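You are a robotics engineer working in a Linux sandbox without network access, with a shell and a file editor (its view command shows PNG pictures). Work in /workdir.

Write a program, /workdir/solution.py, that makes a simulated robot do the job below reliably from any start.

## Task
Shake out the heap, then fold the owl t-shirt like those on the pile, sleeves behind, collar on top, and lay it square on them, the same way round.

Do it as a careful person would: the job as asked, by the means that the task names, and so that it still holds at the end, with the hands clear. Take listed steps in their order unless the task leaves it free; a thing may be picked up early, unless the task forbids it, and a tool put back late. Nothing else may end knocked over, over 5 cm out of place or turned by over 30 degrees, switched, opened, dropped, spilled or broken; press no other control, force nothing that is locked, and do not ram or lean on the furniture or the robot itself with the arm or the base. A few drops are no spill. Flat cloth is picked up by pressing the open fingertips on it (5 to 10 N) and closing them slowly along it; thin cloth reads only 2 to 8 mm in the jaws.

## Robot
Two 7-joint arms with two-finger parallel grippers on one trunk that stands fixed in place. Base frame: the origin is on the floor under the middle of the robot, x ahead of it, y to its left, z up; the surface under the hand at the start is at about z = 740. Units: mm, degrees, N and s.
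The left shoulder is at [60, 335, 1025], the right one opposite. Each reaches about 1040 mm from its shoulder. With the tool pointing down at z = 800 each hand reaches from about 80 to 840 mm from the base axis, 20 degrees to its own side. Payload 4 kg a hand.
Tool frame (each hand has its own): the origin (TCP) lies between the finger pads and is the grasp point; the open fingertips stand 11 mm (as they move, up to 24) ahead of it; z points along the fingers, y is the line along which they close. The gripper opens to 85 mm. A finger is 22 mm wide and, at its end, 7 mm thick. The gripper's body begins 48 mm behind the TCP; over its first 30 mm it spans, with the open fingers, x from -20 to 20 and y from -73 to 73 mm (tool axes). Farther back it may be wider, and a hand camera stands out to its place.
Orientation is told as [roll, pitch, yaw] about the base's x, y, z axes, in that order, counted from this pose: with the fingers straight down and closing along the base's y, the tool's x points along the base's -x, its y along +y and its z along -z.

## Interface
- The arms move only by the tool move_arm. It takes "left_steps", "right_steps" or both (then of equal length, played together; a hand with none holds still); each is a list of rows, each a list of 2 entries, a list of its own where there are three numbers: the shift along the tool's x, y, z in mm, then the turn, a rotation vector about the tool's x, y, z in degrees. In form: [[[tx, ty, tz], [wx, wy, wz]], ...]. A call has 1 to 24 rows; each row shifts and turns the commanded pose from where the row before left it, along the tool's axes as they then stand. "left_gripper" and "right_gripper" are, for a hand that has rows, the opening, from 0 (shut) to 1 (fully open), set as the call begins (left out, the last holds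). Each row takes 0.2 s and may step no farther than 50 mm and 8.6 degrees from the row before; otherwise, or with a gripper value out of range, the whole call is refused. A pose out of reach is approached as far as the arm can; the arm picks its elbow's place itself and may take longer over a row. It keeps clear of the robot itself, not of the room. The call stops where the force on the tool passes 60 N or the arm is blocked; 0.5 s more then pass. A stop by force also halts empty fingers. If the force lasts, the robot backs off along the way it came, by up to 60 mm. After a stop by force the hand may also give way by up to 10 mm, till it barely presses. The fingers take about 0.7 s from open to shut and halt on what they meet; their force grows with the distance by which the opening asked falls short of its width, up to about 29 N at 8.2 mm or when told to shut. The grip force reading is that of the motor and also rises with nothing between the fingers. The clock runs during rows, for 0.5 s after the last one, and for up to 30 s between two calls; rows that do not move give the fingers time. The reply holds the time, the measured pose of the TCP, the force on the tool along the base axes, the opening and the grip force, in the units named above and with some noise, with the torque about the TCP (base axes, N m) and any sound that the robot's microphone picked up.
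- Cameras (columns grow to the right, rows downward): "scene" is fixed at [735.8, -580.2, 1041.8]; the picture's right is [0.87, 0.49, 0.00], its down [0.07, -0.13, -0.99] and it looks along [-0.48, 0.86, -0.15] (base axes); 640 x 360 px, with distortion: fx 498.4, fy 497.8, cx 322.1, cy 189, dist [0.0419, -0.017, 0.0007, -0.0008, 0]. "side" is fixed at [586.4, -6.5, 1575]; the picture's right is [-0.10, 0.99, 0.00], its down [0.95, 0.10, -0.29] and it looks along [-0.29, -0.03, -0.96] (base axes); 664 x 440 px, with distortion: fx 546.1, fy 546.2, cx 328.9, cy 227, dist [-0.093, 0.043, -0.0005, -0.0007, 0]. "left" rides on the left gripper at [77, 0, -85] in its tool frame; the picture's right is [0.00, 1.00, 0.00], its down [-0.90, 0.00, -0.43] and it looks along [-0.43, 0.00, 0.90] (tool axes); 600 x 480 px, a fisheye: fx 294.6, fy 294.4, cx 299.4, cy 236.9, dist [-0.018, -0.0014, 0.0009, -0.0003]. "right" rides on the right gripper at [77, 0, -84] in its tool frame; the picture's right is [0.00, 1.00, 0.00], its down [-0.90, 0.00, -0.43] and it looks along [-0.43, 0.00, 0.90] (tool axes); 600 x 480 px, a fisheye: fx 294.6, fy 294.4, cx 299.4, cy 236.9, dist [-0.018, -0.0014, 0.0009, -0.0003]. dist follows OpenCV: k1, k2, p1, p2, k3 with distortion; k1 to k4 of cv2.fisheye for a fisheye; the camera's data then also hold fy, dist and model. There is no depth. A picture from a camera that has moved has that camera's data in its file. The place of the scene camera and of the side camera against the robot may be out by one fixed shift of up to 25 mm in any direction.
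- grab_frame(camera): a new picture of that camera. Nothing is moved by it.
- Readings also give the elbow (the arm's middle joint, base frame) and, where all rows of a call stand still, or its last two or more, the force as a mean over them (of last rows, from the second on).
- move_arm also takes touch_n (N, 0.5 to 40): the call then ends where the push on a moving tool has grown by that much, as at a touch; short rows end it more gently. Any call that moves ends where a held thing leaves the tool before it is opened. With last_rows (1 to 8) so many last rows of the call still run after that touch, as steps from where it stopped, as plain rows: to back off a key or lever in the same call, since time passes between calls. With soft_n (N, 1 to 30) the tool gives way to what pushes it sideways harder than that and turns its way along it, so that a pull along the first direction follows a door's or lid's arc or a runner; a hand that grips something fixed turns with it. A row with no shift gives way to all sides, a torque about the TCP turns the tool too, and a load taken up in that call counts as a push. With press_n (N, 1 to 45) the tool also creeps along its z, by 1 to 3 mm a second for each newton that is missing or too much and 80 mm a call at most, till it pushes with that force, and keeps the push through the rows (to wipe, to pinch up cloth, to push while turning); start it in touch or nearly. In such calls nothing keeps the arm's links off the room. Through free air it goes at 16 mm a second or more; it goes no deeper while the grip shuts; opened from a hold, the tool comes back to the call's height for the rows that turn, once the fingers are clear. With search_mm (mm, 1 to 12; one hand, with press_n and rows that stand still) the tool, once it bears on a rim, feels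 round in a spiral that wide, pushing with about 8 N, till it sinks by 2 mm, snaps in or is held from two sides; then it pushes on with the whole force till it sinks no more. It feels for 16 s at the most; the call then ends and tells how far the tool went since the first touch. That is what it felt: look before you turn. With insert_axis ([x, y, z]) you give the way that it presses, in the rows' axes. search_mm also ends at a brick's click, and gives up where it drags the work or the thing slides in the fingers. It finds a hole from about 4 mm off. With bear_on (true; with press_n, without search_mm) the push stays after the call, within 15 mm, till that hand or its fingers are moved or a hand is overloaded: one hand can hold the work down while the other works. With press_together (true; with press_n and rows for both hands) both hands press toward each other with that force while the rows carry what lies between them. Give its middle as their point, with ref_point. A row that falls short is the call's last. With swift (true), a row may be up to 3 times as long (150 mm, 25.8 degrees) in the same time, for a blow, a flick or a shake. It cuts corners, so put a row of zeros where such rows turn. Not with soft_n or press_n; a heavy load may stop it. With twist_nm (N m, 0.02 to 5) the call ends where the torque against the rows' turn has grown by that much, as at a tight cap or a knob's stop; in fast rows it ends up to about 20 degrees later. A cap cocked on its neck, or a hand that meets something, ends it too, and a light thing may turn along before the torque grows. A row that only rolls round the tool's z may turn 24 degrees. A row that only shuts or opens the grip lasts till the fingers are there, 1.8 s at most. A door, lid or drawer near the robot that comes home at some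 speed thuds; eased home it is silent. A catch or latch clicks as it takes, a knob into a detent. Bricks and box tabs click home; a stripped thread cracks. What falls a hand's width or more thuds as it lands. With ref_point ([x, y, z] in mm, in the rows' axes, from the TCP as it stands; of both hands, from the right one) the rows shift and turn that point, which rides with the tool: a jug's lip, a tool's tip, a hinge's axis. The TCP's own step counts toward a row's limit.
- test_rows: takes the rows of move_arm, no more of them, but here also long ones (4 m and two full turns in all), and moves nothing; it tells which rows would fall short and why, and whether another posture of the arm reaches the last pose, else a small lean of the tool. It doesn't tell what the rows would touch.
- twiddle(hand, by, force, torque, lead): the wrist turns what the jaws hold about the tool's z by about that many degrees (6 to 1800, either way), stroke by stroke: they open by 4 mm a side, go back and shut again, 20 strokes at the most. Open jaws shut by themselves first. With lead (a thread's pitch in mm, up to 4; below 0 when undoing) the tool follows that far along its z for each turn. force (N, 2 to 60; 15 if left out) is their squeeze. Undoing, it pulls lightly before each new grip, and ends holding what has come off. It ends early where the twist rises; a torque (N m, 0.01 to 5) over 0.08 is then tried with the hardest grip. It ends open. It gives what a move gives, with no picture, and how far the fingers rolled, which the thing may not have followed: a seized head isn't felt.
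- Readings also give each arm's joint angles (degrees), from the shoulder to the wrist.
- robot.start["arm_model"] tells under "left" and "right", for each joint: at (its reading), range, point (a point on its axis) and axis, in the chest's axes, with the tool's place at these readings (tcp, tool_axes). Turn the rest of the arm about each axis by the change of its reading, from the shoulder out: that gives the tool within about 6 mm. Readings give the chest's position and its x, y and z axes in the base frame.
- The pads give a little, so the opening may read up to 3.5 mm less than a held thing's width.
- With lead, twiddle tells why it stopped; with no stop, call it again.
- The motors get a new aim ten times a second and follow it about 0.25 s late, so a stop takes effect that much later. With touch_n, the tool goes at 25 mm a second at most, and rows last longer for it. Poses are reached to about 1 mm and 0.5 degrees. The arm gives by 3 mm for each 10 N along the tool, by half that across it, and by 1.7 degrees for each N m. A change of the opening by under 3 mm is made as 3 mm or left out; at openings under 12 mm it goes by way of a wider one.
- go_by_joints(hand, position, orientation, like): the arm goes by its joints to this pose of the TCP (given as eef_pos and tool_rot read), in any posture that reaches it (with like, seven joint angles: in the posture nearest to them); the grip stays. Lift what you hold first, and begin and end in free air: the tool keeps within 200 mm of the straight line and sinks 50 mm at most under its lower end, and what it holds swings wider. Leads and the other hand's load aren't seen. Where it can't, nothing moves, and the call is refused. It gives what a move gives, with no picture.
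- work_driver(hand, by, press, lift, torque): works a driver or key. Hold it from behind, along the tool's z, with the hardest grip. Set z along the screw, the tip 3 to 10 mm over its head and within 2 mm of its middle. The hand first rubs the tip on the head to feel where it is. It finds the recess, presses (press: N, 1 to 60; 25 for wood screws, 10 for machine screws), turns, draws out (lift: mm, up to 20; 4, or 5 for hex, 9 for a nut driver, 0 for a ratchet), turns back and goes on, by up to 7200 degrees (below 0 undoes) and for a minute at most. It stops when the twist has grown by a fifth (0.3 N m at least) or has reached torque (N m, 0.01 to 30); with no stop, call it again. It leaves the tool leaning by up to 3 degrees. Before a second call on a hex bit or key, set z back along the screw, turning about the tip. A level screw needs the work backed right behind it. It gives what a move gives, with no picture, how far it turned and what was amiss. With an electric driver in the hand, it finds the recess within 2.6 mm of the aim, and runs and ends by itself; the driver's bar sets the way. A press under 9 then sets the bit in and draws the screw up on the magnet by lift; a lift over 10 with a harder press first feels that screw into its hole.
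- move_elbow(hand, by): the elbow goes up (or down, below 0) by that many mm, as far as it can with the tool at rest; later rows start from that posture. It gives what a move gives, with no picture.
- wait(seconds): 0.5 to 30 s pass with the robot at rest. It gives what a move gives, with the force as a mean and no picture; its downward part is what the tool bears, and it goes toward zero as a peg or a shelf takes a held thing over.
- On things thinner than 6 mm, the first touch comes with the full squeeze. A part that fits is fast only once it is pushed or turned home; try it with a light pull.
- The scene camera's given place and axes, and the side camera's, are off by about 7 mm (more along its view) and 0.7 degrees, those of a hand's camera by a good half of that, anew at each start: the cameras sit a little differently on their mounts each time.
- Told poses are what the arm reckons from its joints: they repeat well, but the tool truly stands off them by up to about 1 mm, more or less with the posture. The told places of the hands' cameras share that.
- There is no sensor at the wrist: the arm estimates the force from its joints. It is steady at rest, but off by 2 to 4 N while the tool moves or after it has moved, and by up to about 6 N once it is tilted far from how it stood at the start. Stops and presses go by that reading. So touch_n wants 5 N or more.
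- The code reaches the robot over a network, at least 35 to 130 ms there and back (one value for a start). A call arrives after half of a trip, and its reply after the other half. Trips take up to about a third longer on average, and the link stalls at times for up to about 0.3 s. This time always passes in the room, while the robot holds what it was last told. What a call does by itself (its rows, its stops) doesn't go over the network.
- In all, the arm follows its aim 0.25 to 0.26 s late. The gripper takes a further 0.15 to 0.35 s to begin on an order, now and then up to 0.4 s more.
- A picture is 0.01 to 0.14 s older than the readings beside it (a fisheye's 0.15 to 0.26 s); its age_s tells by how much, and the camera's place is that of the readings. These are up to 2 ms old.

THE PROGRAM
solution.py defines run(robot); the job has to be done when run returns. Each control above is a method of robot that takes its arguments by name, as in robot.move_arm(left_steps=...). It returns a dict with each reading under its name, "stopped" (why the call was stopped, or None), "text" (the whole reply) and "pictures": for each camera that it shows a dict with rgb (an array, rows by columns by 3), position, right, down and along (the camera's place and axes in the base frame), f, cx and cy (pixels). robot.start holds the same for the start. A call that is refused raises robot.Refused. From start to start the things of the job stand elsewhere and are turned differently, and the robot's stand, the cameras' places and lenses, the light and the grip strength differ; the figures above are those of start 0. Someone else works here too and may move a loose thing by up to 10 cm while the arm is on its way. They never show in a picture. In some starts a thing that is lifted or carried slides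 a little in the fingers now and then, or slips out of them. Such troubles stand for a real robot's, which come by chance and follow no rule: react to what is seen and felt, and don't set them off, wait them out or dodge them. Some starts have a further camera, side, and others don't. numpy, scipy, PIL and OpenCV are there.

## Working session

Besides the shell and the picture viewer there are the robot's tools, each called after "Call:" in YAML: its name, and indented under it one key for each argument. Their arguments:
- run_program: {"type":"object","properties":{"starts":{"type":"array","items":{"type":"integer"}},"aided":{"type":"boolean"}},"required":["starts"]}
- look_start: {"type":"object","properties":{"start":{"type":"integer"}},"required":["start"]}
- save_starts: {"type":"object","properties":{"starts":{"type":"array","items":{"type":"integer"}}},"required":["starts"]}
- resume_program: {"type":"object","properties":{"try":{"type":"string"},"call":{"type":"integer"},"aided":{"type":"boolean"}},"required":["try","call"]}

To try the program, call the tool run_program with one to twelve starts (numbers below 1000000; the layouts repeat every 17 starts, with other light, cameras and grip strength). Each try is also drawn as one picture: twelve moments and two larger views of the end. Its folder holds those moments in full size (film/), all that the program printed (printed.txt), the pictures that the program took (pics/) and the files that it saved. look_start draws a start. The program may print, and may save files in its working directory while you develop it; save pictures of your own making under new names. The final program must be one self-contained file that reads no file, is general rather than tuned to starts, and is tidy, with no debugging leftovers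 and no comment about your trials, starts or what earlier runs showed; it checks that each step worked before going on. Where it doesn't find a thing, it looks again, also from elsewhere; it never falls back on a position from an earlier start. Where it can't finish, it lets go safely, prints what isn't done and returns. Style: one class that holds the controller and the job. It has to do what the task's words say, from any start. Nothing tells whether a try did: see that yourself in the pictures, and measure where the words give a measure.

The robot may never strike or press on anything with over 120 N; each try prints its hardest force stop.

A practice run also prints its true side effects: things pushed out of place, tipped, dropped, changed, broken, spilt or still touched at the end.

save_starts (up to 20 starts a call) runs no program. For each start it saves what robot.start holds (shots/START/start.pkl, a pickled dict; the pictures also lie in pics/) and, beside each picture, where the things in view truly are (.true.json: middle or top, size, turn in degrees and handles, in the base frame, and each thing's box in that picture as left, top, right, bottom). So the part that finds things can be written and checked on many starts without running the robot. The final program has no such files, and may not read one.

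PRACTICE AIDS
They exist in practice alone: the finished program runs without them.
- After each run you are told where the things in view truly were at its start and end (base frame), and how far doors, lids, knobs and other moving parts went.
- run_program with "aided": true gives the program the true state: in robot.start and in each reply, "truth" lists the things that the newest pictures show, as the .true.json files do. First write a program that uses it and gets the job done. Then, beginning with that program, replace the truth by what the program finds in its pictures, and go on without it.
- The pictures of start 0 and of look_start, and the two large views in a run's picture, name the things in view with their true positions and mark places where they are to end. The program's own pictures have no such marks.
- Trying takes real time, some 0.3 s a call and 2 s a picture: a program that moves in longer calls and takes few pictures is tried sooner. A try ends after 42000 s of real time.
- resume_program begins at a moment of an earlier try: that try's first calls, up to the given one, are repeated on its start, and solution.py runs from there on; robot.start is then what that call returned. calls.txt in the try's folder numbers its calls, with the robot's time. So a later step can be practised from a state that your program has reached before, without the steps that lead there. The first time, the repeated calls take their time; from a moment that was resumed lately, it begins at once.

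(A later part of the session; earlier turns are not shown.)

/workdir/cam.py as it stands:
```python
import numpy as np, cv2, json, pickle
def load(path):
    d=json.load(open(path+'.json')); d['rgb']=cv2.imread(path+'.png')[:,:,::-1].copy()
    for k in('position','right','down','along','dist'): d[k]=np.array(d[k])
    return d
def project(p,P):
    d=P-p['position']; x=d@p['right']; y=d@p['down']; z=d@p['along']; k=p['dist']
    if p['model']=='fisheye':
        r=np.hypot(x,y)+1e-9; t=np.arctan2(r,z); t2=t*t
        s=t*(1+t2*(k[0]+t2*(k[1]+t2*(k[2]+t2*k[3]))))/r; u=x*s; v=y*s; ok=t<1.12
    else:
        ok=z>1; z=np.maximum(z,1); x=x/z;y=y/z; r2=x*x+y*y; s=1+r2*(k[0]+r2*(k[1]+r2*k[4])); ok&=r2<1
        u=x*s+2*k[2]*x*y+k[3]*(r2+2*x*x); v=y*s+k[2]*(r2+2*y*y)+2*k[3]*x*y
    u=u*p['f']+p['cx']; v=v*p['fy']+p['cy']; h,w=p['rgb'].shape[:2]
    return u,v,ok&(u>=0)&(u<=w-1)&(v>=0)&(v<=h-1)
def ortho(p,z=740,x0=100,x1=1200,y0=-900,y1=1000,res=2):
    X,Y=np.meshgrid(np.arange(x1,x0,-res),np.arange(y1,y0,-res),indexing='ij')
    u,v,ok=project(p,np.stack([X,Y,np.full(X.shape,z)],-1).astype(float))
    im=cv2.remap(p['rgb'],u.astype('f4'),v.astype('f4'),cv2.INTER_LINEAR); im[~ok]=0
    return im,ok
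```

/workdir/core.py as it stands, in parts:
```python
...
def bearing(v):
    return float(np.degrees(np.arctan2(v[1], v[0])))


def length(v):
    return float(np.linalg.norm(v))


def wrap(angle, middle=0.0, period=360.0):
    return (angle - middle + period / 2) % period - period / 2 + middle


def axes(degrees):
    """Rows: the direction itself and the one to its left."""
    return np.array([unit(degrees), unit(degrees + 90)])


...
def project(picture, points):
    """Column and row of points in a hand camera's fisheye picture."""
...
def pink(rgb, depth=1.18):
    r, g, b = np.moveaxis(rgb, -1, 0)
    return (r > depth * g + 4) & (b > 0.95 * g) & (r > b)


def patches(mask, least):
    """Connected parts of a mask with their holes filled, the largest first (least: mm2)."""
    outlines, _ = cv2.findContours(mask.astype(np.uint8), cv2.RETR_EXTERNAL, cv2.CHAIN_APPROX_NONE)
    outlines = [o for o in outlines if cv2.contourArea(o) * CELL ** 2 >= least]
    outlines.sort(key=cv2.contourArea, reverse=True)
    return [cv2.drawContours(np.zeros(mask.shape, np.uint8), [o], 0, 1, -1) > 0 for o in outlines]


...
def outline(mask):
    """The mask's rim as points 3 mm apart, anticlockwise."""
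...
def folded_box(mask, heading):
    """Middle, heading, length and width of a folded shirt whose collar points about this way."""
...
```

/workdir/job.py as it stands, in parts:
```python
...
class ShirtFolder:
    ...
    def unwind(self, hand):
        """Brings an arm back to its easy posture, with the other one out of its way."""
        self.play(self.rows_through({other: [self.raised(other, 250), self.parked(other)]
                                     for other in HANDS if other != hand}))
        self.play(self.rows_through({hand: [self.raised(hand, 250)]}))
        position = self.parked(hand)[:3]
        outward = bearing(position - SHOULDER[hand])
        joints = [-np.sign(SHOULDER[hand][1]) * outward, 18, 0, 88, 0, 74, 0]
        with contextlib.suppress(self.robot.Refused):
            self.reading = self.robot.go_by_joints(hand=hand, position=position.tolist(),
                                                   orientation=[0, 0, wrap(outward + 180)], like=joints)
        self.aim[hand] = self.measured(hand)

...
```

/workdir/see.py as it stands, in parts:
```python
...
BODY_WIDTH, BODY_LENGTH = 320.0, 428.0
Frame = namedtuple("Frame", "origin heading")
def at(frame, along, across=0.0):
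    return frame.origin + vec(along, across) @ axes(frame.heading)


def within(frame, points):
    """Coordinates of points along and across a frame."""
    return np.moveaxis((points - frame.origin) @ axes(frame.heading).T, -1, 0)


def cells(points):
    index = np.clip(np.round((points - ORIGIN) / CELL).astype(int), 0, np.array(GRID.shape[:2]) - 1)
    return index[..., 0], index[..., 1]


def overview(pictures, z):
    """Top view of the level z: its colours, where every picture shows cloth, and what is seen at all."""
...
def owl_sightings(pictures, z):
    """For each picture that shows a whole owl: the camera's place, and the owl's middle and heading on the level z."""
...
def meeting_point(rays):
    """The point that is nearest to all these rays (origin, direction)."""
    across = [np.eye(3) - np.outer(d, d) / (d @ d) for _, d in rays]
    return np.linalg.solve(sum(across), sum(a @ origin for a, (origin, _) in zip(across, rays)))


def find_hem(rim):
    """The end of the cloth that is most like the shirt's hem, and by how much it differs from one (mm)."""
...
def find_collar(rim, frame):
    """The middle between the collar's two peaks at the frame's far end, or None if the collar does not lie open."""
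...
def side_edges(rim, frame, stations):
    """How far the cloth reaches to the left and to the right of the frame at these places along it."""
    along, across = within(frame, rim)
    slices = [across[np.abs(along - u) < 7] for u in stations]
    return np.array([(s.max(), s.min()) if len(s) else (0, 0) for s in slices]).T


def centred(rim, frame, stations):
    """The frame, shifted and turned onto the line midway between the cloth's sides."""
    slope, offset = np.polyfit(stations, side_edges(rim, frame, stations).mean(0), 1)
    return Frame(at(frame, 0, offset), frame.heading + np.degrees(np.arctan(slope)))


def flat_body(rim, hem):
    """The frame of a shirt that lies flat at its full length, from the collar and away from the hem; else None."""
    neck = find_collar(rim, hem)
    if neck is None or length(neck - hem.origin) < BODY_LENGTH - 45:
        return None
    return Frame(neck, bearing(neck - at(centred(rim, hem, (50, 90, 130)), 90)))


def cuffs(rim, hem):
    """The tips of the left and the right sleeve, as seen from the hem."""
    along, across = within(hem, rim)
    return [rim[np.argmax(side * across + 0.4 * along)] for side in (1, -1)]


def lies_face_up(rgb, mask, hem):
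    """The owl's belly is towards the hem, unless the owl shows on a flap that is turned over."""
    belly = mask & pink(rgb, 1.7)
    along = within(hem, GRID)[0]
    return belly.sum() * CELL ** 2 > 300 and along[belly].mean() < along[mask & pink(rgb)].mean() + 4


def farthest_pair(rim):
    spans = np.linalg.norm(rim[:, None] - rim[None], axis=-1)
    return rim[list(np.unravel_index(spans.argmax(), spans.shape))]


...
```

View /workdir/view/a.png

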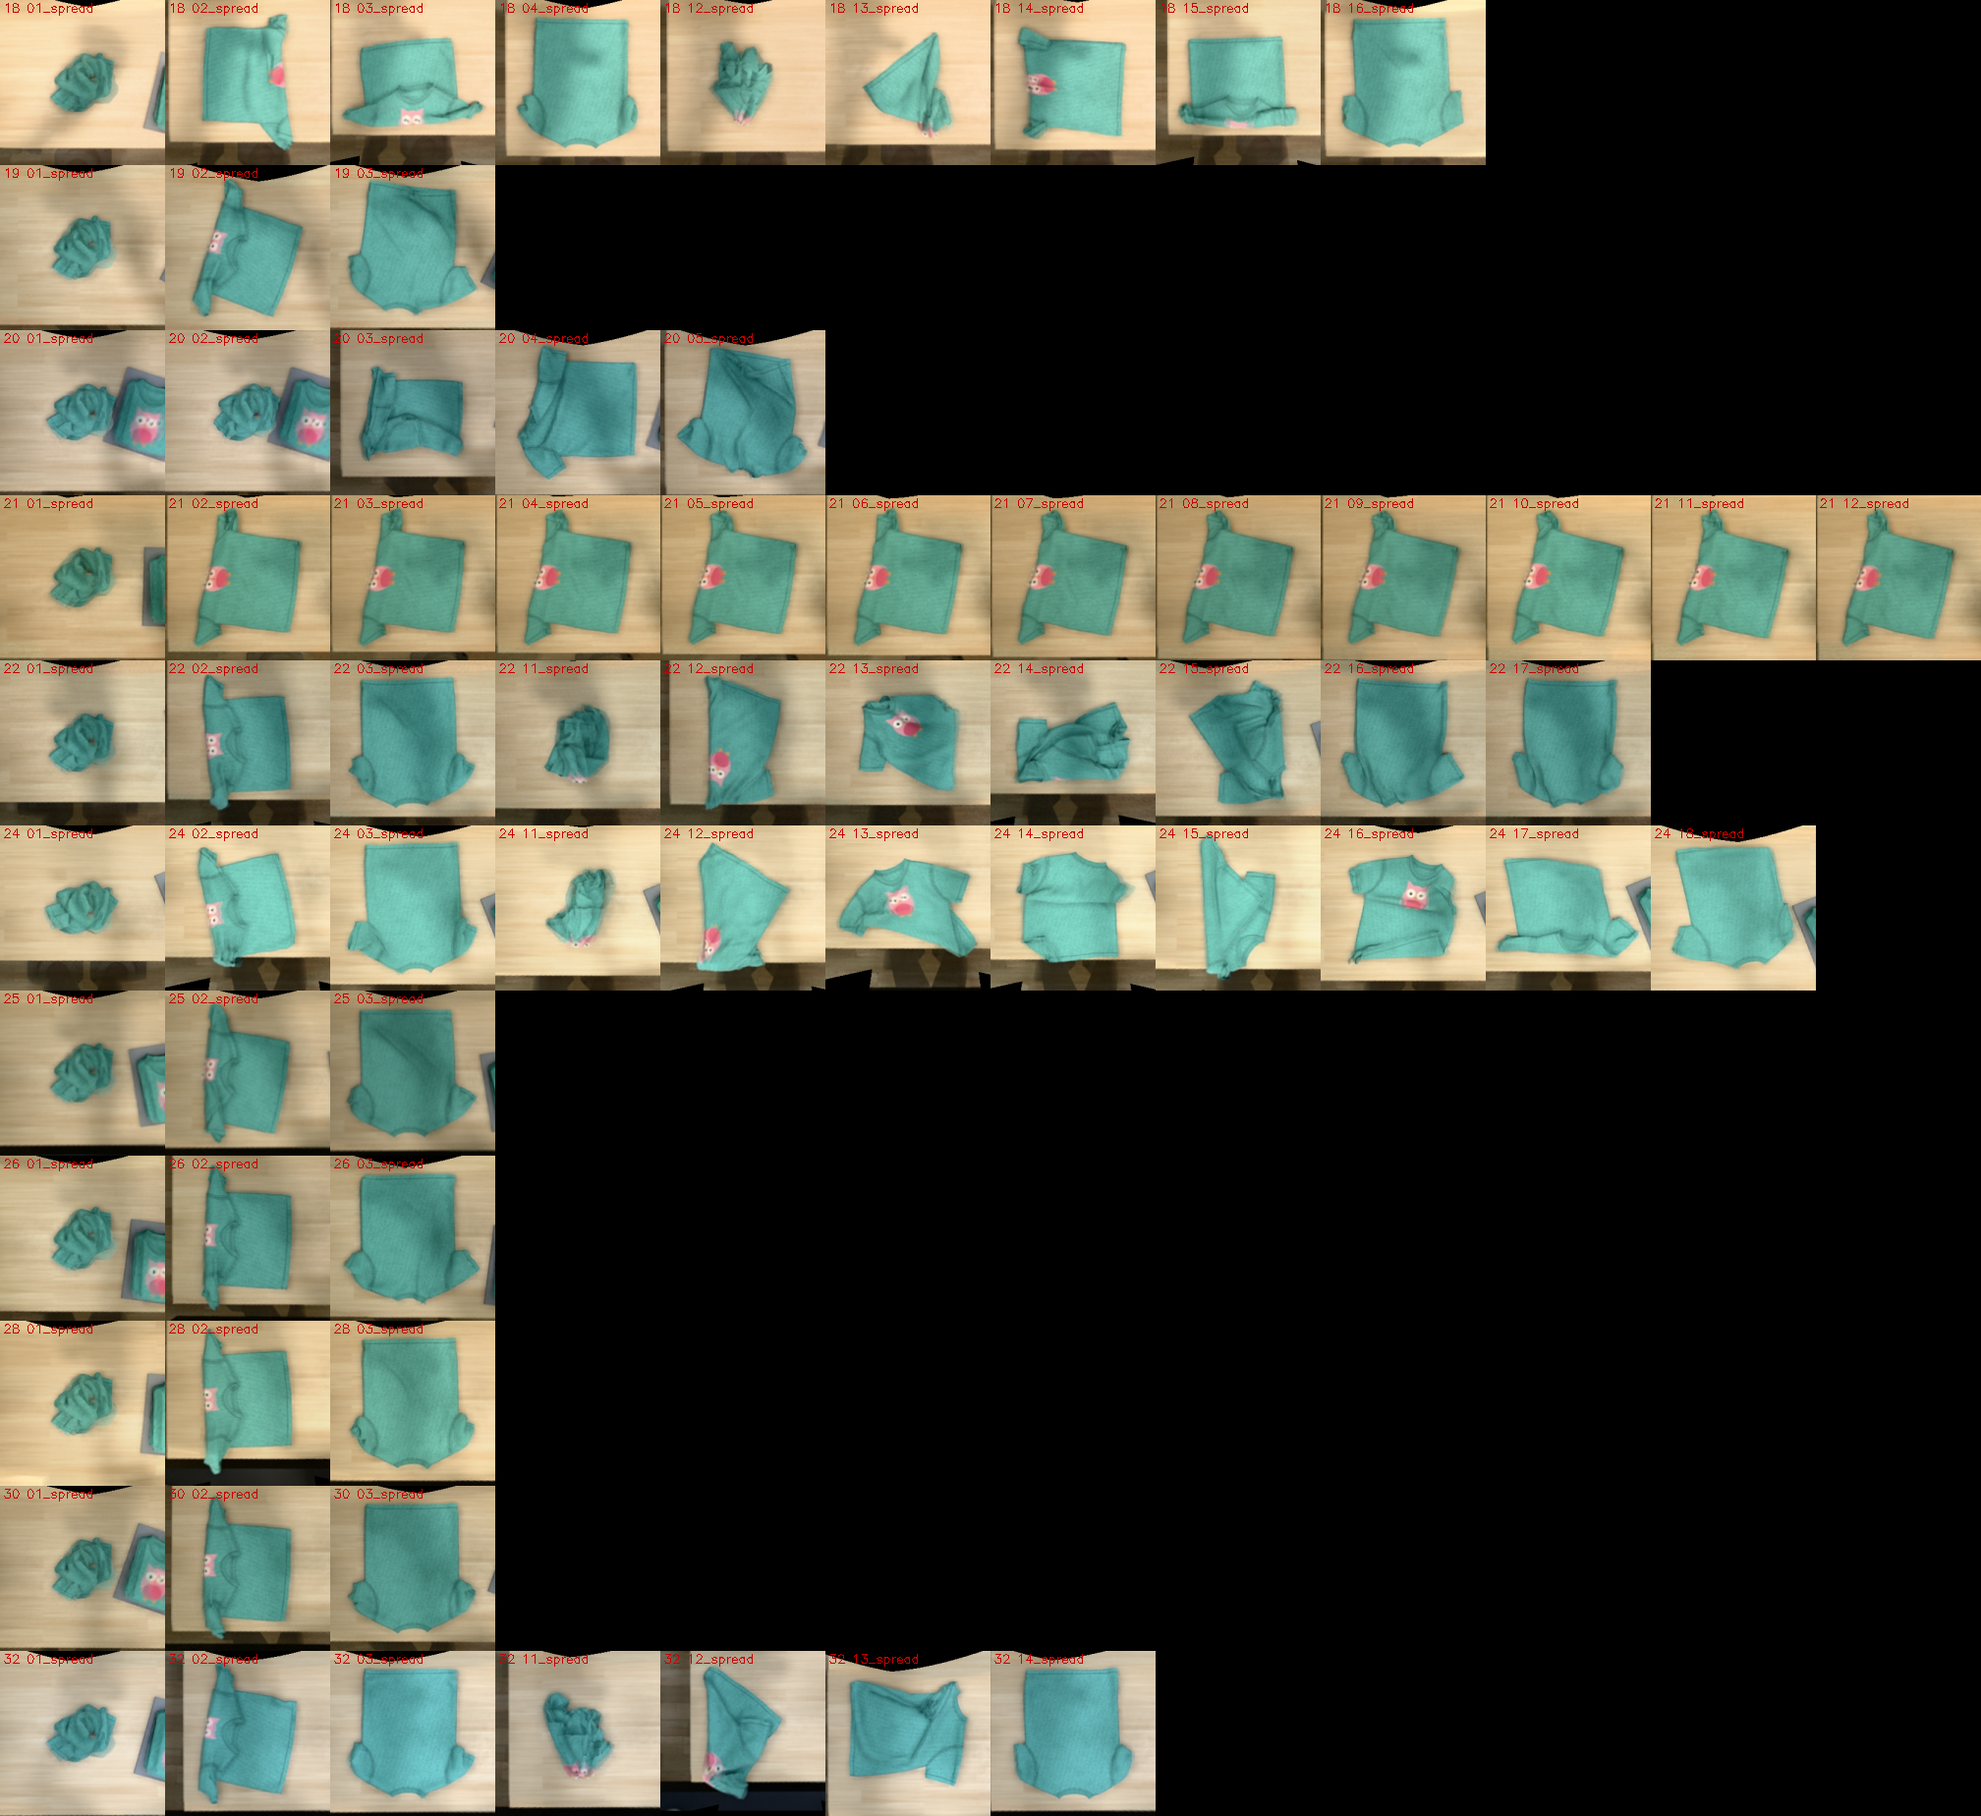

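```bash
cd /workdir && cat > t14.py <<'E'
import glob,pickle,re,sys
from job import *
T=[]
for f in sorted(glob.glob(f'runs/{sys.argv[1]}_start*/end.pkl'))+sorted(glob.glob(f'runs/{sys.argv[1]}_start*/relay.pkl')):
    pics,pile,truth=pickle.load(open(f,'rb')); F=pile.frame
    cams=[np.round(within(F,p['position'][:2])).astype(int).tolist()+[round(p['position'][2])] for p in pics]
    z=pile.top+15
    rgb,mask,seen=overview(pics,z); u,v=within(F,GRID)
    P=[p for p in patches(mask,20000) if p[cells(F.origin)]][0]; rim=outline(P); a,b=within(F,rim)
    S=owl_sightings(pics,pile.top+28)
    o=meeting_point([(c,vec(*m,pile.top+28)-c) for c,m,_ in S]) if len(S)>1 else np.zeros(3)
    c,h,l,w=folded_box(P,F.heading); fa,fb=within(Frame(c,h),rim)
    print(f[5:22].ljust(18),'pile %.0f %.0f %.0f'%pile[1:],'| out f %.0f b %.0f l %.0f r %.0f'%(a.max()-pile.length/2,-a.min()-pile.length/2,b.max()-pile.width/2,-b.min()-pile.width/2),'| owl',len(S),np.round(within(F,o[:2])),round(o[2]-pile.top),round(np.mean([wrap(s[2]-F.heading) for s in S])) if S else None,'| box',np.round(within(F,c)),round(wrap(h-F.heading)),round(l),round(w),'stick %.0f %.0f %.0f'%(-fa.min()-l/2,fb.max()-w/2,-fb.min()-w/2))
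    A,B=np.meshgrid(np.arange(150,-150,-1.0),np.arange(140,-140,-1.0),indexing='ij'); Q=F.origin+np.dstack([A,B])@axes(F.heading)
    p=pics[1]; uu,vv=project(p,np.dstack([Q,np.full(A.shape,z)])); im=cv2.remap(p['rgb'],uu.astype(np.float32),vv.astype(np.float32),cv2.INTER_CUBIC)[:,:,::-1].copy()
    cv2.polylines(im,[np.int32(np.column_stack([140-b,150-a]))],True,(0,0,255)); cv2.rectangle(im,(int(140-pile.width/2),int(150-pile.length/2)),(int(140+pile.width/2),int(150+pile.length/2)),(255,0,0))
    cv2.putText(im,f[5:].replace('_start','/')[:-4],(4,14),0,.5,(0,0,200),1); T.append(im)
print(cams)
while len(T)%6: T.append(T[0]*0)
cv2.imwrite('view/a.png',np.vstack([np.hstack(T[i:i+6]) for i in range(0,len(T),6)]))
E
python t14.py 013
```

```text
013_start18/end.p  pile 780 226 189 | out f 1 b 5 l 12 r 17 | owl 4 [-5.  6.] 32 -2 | box [ 3. -2.] -2 225 213 stick 5 2 1
013_start19/end.p  pile 781 232 192 | out f 1 b 18 l 11 r 8 | owl 4 [-10.   4.] 32 -1 | box [-5.  5.] -3 249 202 stick 1 2 7
013_start20/end.p  pile 777 233 194 | out f 14 b 6 l 23 r 14 | owl 4 [13. 23.] 33 3 | box [ 5. 13.] 5 240 208 stick 12 2 16
013_start22/end.p  pile 777 234 197 | out f 4 b 3 l 17 r 1 | owl 4 [-11.   5.] 38 4 | box [-0.  4.] 4 238 204 stick 1 7 4
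013_start24/end.p  pile 784 231 194 | out f 1 b -2 l 16 r 9 | owl 4 [-4. -0.] 35 2 | box [1. 1.] 1 230 209 stick 1 5 4
013_start25/end.p  pile 780 231 191 | out f 2 b 12 l 5 r 11 | owl 4 [-1. -2.] 34 5 | box [-3. -2.] 2 243 194 stick 2 4 9
013_start26/end.p  pile 784 232 192 | out f 5 b 15 l 8 r 18 | owl 4 [-3.  4.] 32 1 | box [-1. -6.] -1 242 215 stick 8 3 1
013_start28/end.p  pile 783 229 192 | out f 5 b 7 l 13 r 1 | owl 4 [-2.  2.] 33 2 | box [0. 4.] 0 239 192 stick 2 9 5
013_start30/end.p  pile 780 231 194 | out f 2 b 10 l 7 r 8 | owl 4 [-6.  2.] 34 -2 | box [-3.  2.] -2 240 199 stick 1 5 5
013_start32/end.p  pile 780 233 193 | out f 2 b 7 l 21 r 11 | owl 4 [-2.  9.] 34 6 | box [-3.  3.] 3 238 213 stick 2 6 5
013_start19/relay  pile 781 232 192 | out f 6 b -6 l 26 r 8 | owl 4 [1. 1.] 30 1 | box [ 8. 11.] -1 227 217 stick 2 2 6
013_start20/relay  pile 777 233 194 | out f 23 b 4 l 28 r 20 | owl 4 [14. 37.] 27 8 | box [17. 10.] -1 246 222 stick 13 4 15
013_start25/relay  pile 780 231 191 | out f 3 b -2 l 7 r 5 | owl 4 [10. -1.] 37 3 | box [5. 0.] 4 231 197 stick 1 2 4
013_start26/relay  pile 784 232 192 | out f 8 b -10 l 21 r 25 | owl 4 [11. 10.] 30 3 | box [10. -4.] 0 229 228 stick 1 7 4
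013_start28/relay  pile 783 229 192 | out f 5 b -5 l 13 r 6 | owl 4 [ 4. -2.] 32 0 | box [6. 1.] 2 229 196 stick 2 8 7
013_start30/relay  pile 780 231 194 | out f 8 b -5 l 14 r 14 | owl 4 [-1. -2.] 34 -2 | box [8. 0.] -1 231 209 stick 2 6 6
[[-39, 274, 1254], [67, -64, 1264], [-74, 129, 1248], [12, -242, 1270]]
```

View /workdir/view/a.png

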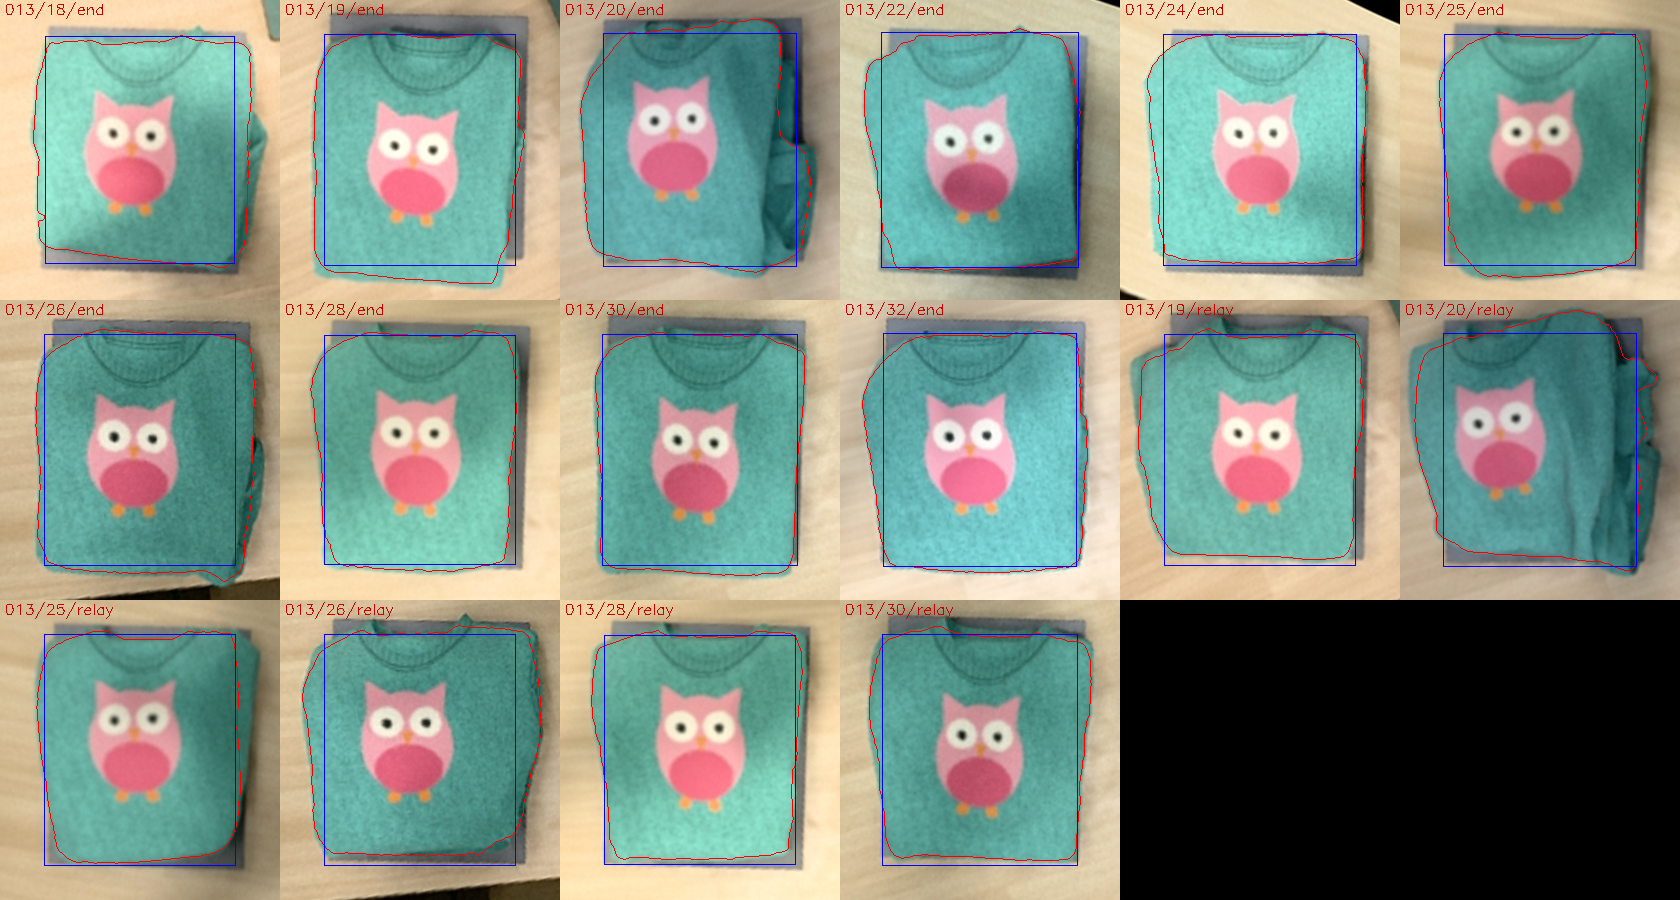

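```bash
cd /workdir && cat > t15.py <<'E'
import glob,pickle,re,sys,json
from job import *
import cam
rows=[]
for n in eval(sys.argv[2]):
    d=glob.glob(f'runs/{sys.argv[1]}_start{n}')[0]
    pics,pile,truth=pickle.load(open(d+'/end.pkl','rb')); F=pile.frame
    for t in truth:
        if t['name'].startswith('owl'): print(n,'neck',np.round(within(F,vec(*t['neck'][:2]))),t['neck'][2],'own z',[c[2] for c in t['own_corners']],{k:t[k] for k in t if k in('size','lies_open','top_z')})
    fs=sorted(glob.glob(d+'/pics/*_right.png')); 
    r=[]
    A,B=np.meshgrid(np.arange(160,-150,-1.0),np.arange(140,-140,-1.0),indexing='ij'); Q=F.origin+np.dstack([A,B])@axes(F.heading)
    before=min([cam.load(f[:-4]) for f in fs[:4]],key=lambda p:length(p['position'][:2]-F.origin))
    for p,z in ((before,pile.top),(pics[1],pile.top+30)):
        uu,vv=project(p,np.dstack([Q,np.full(A.shape,z)])); im=cv2.remap(p['rgb'],uu.astype(np.float32),vv.astype(np.float32),cv2.INTER_CUBIC)[:,:,::-1].copy()
        cv2.rectangle(im,(int(140-pile.width/2),int(160-pile.length/2)),(int(140+pile.width/2),int(160+pile.length/2)),(255,0,0)); r.append(im)
    rows.append(np.hstack(r))
cv2.imwrite('view/a.png',np.hstack(rows))
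E
python t15.py 013 "[25,28,30]"; ls runs/013_start28/film; python - <<'E'
import pickle
p,pile,t=pickle.load(open('/workdir/runs/013_start28/end.pkl','rb'))
for x in t:
    if 'shirt' in x['name']: print(x)
E
```

```text
25 neck [119.  -5.] 777.0 own z [789.0, 794.0, 793.0, 797.0] {'top_z': 824.0, 'lies_open': 0.33}
28 neck [121.  -5.] 778.0 own z [796.0, 792.0, 798.0, 803.0] {'top_z': 822.0, 'lies_open': 0.32}
30 neck [121. -10.] 784.0 own z [792.0, 798.0, 801.0, 789.0] {'top_z': 820.0, 'lies_open': 0.34}
00_0s.png
01_18s.png
02_34s.png
03_54s.png
04_72s.png
05_92s.png
06_120s.png
07_145s.png
08_171s.png
09_204s.png
10_242s.png
11_286s.png
{'name': 'owl t-shirt', 'centre': [448.0, -432.0, 801.0], 'corners': [[344.0, -515.0, 800.0], [567.0, -535.0, 788.0], [569.0, -346.0, 787.0], [355.0, -340.0, 811.0]], 'top_z': 822.0, 'own_corners': [[498.0, -410.0, 796.0], [493.0, -465.0, 792.0], [489.0, -486.0, 798.0], [497.0, -425.0, 803.0]], 'lies_open': 0.32, 'neck': [578.0, -448.0, 778.0]}
{'name': 'folded t-shirt', 'centre': [458.0, -437.0, 777.0], 'size': [189.0, 229.0, 21.0], 'yaw': -94.0, 'tilt': 0, 'foot_top_z': [767.0, 788.0]}
{'name': 'folded t-shirt', 'centre': [468.0, -438.0, 756.0], 'size': [189.0, 229.0, 21.0], 'yaw': -97.0, 'tilt': 0, 'foot_top_z': [744.0, 768.0]}
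```

View /workdir/view/a.png

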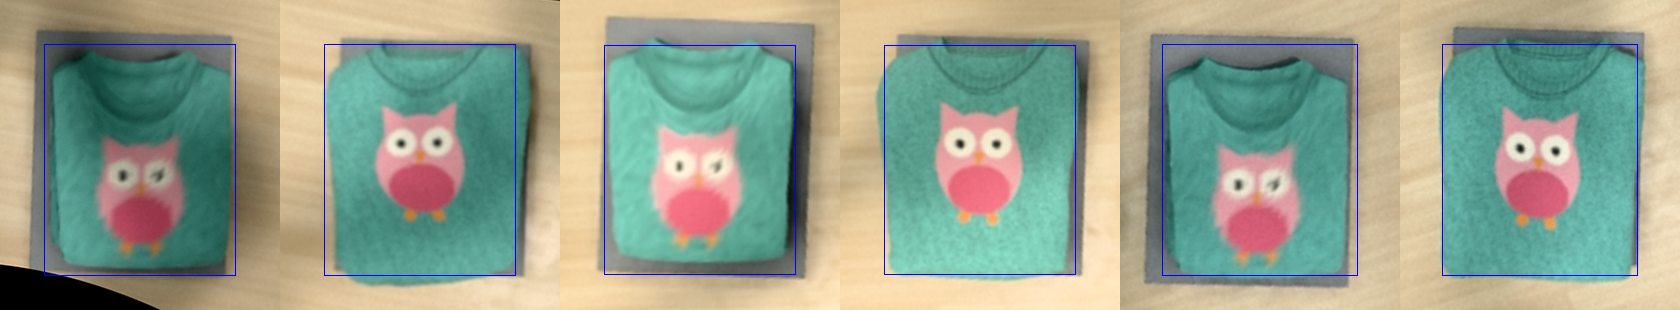

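```bash
cd /workdir && cp job.py job_013.py && python - <<'E'
s=open('see.py').read()
old=s[s.index('def flat_body('):s.index('def cuffs(')]
new='''def flat_body(rim, slack):
    """The frame of a shirt that lies flat to within slack (mm), from the collar and away from the hem; else None."""
    misfit, hem = find_hem(rim)
    neck = find_collar(rim, hem) if misfit < slack + 6 else None
    if neck is None:
        return None
    left, right = side_edges(rim, hem, np.arange(40, 240, 20))
    if length(neck - hem.origin) < BODY_LENGTH - slack or np.min(left - right) < BODY_WIDTH - 8 - slack:
        return None
    return Frame(neck, bearing(neck - at(centred(rim, hem, (50, 90, 130)), 90)))


'''
s=s.replace(old,new)
s=s.replace('''    belly = mask & pink(rgb, 1.7)
''','''    r, g, _ = np.median(rgb[mask], 0)
    belly = mask & pink(rgb, min(1.7, 0.92 * g / r))
''')
s=s.replace('''def farthest_pair(''','''def overhangs(pictures, pile):
    """For each side of the pile, seen from straight above: how far cloth stands out over it, and out of its own line."""
    found = []
    for turn, reach, span in zip((0, 90, 180, 270), (pile.length, pile.width) * 2, (pile.width, pile.length) * 2):
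        side = Frame(pile.frame.origin, pile.frame.heading + turn - 90)
        picture = min(pictures, key=lambda p: abs(within(side, p["position"][:2])[1] - reach / 2))
        mask = next(patch for patch in patches(overview([picture], pile.top + 15)[1], 20000) if patch[cells(side.origin)])
        stations = np.linspace(-0.42, 0.42, 17) * span
        edge = side_edges(outline(mask), side, stations)[0] - reach / 2
        found.append((edge.max(), np.max(edge - np.polyval(np.polyfit(stations, edge, 1), stations))))
    return np.array(found).T


def farthest_pair(''')
open('see.py','w').write(s)
E
cat > t16.py <<'E'
import glob,pickle,re,sys
from job import *
for f in sorted(glob.glob(f'runs/{sys.argv[1]}_start*/end.pkl'))+sorted(glob.glob(f'runs/{sys.argv[1]}_start*/relay.pkl')):
    pics,pile,truth=pickle.load(open(f,'rb')); print(f[5:22],*np.round(overhangs(pics,pile)))
E
python t16.py 013; for n in 18 19 20 21 22 24 25 26 28 30 32; do echo $n $(grep "plan cost" runs/013_start$n/printed.txt | awk '{print $3}'); done
```

```text
013_start18/end.p [ 7. 21.  5. 30.] [ 4.  6.  2. 10.]
013_start19/end.p [ 5. 11. 18.  8.] [4. 1. 1. 6.]
013_start20/end.p [14. 23.  6. 19.] [2. 3. 3. 9.]
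013_start22/end.p [ 9. 20.  7.  1.] [7. 4. 2. 4.]
013_start24/end.p [ 8. 16. -2.  9.] [3. 3. 1. 1.]
013_start25/end.p [ 9. 12. 12. 15.] [3. 3. 3. 2.]
013_start26/end.p [ 8. 10. 17. 27.] [6. 1. 5. 7.]
013_start28/end.p [12. 16.  7.  5.] [5. 3. 3. 2.]
013_start30/end.p [ 9.  8. 11.  8.] [5. 2. 2. 1.]
013_start32/end.p [ 8. 22.  8. 11.] [3. 5. 1. 4.]
013_start19/relay [18. 46. -4.  8.] [9. 9. 1. 3.]
013_start20/relay [24. 50.  4. 23.] [8. 5. 4. 7.]
013_start25/relay [11. 16. -0. 22.] [5. 3. 1. 2.]
013_start26/relay [17. 23. -6. 26.] [6. 3. 3. 7.]
013_start28/relay [13. 20. -4. 11.] [5. 4. 2. 1.]
013_start30/relay [16. 19. -4. 14.] [7. 2. 1. 1.]
18 39 43 107 13 47 0 29 0 124 566 10 87 50 37 42 81 13
19 86 19 57 0 0 0 0 42 67 36
20 75 23 27 95 9 113 18 0 23 0 104 92 42
21 116 252 1202 1539 1590 1129 1161 1460 1396 894 1228 1515 1486 943 1296 1486 1663 941 1263 1537 1532 1227 1340 1566 1656 1274 1392 1634 1717 1260 1403 1610 1699 986 1458 1714 1761 1017 1501 1782 1849 990 1545 1738 1916 996
22 35 21 22 23 0 29 0 101 88 10 49 37 46 36 14 1043 39 16 27
24 49 23 10 21 0 29 0 103 60 11 68 54 114 36 105 44 41 57 57 13 7
25 50 31 23 0 0 3 0 31 61 57
26 65 34 22 0 0 8 0 48 76 78
28 43 26 12 0 0 0 0 33 91 88
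30 63 30 19 0 0 13 0 27 96 94
32 42 25 21 0 0 0 0 31 85 5 20 55 49 32
```

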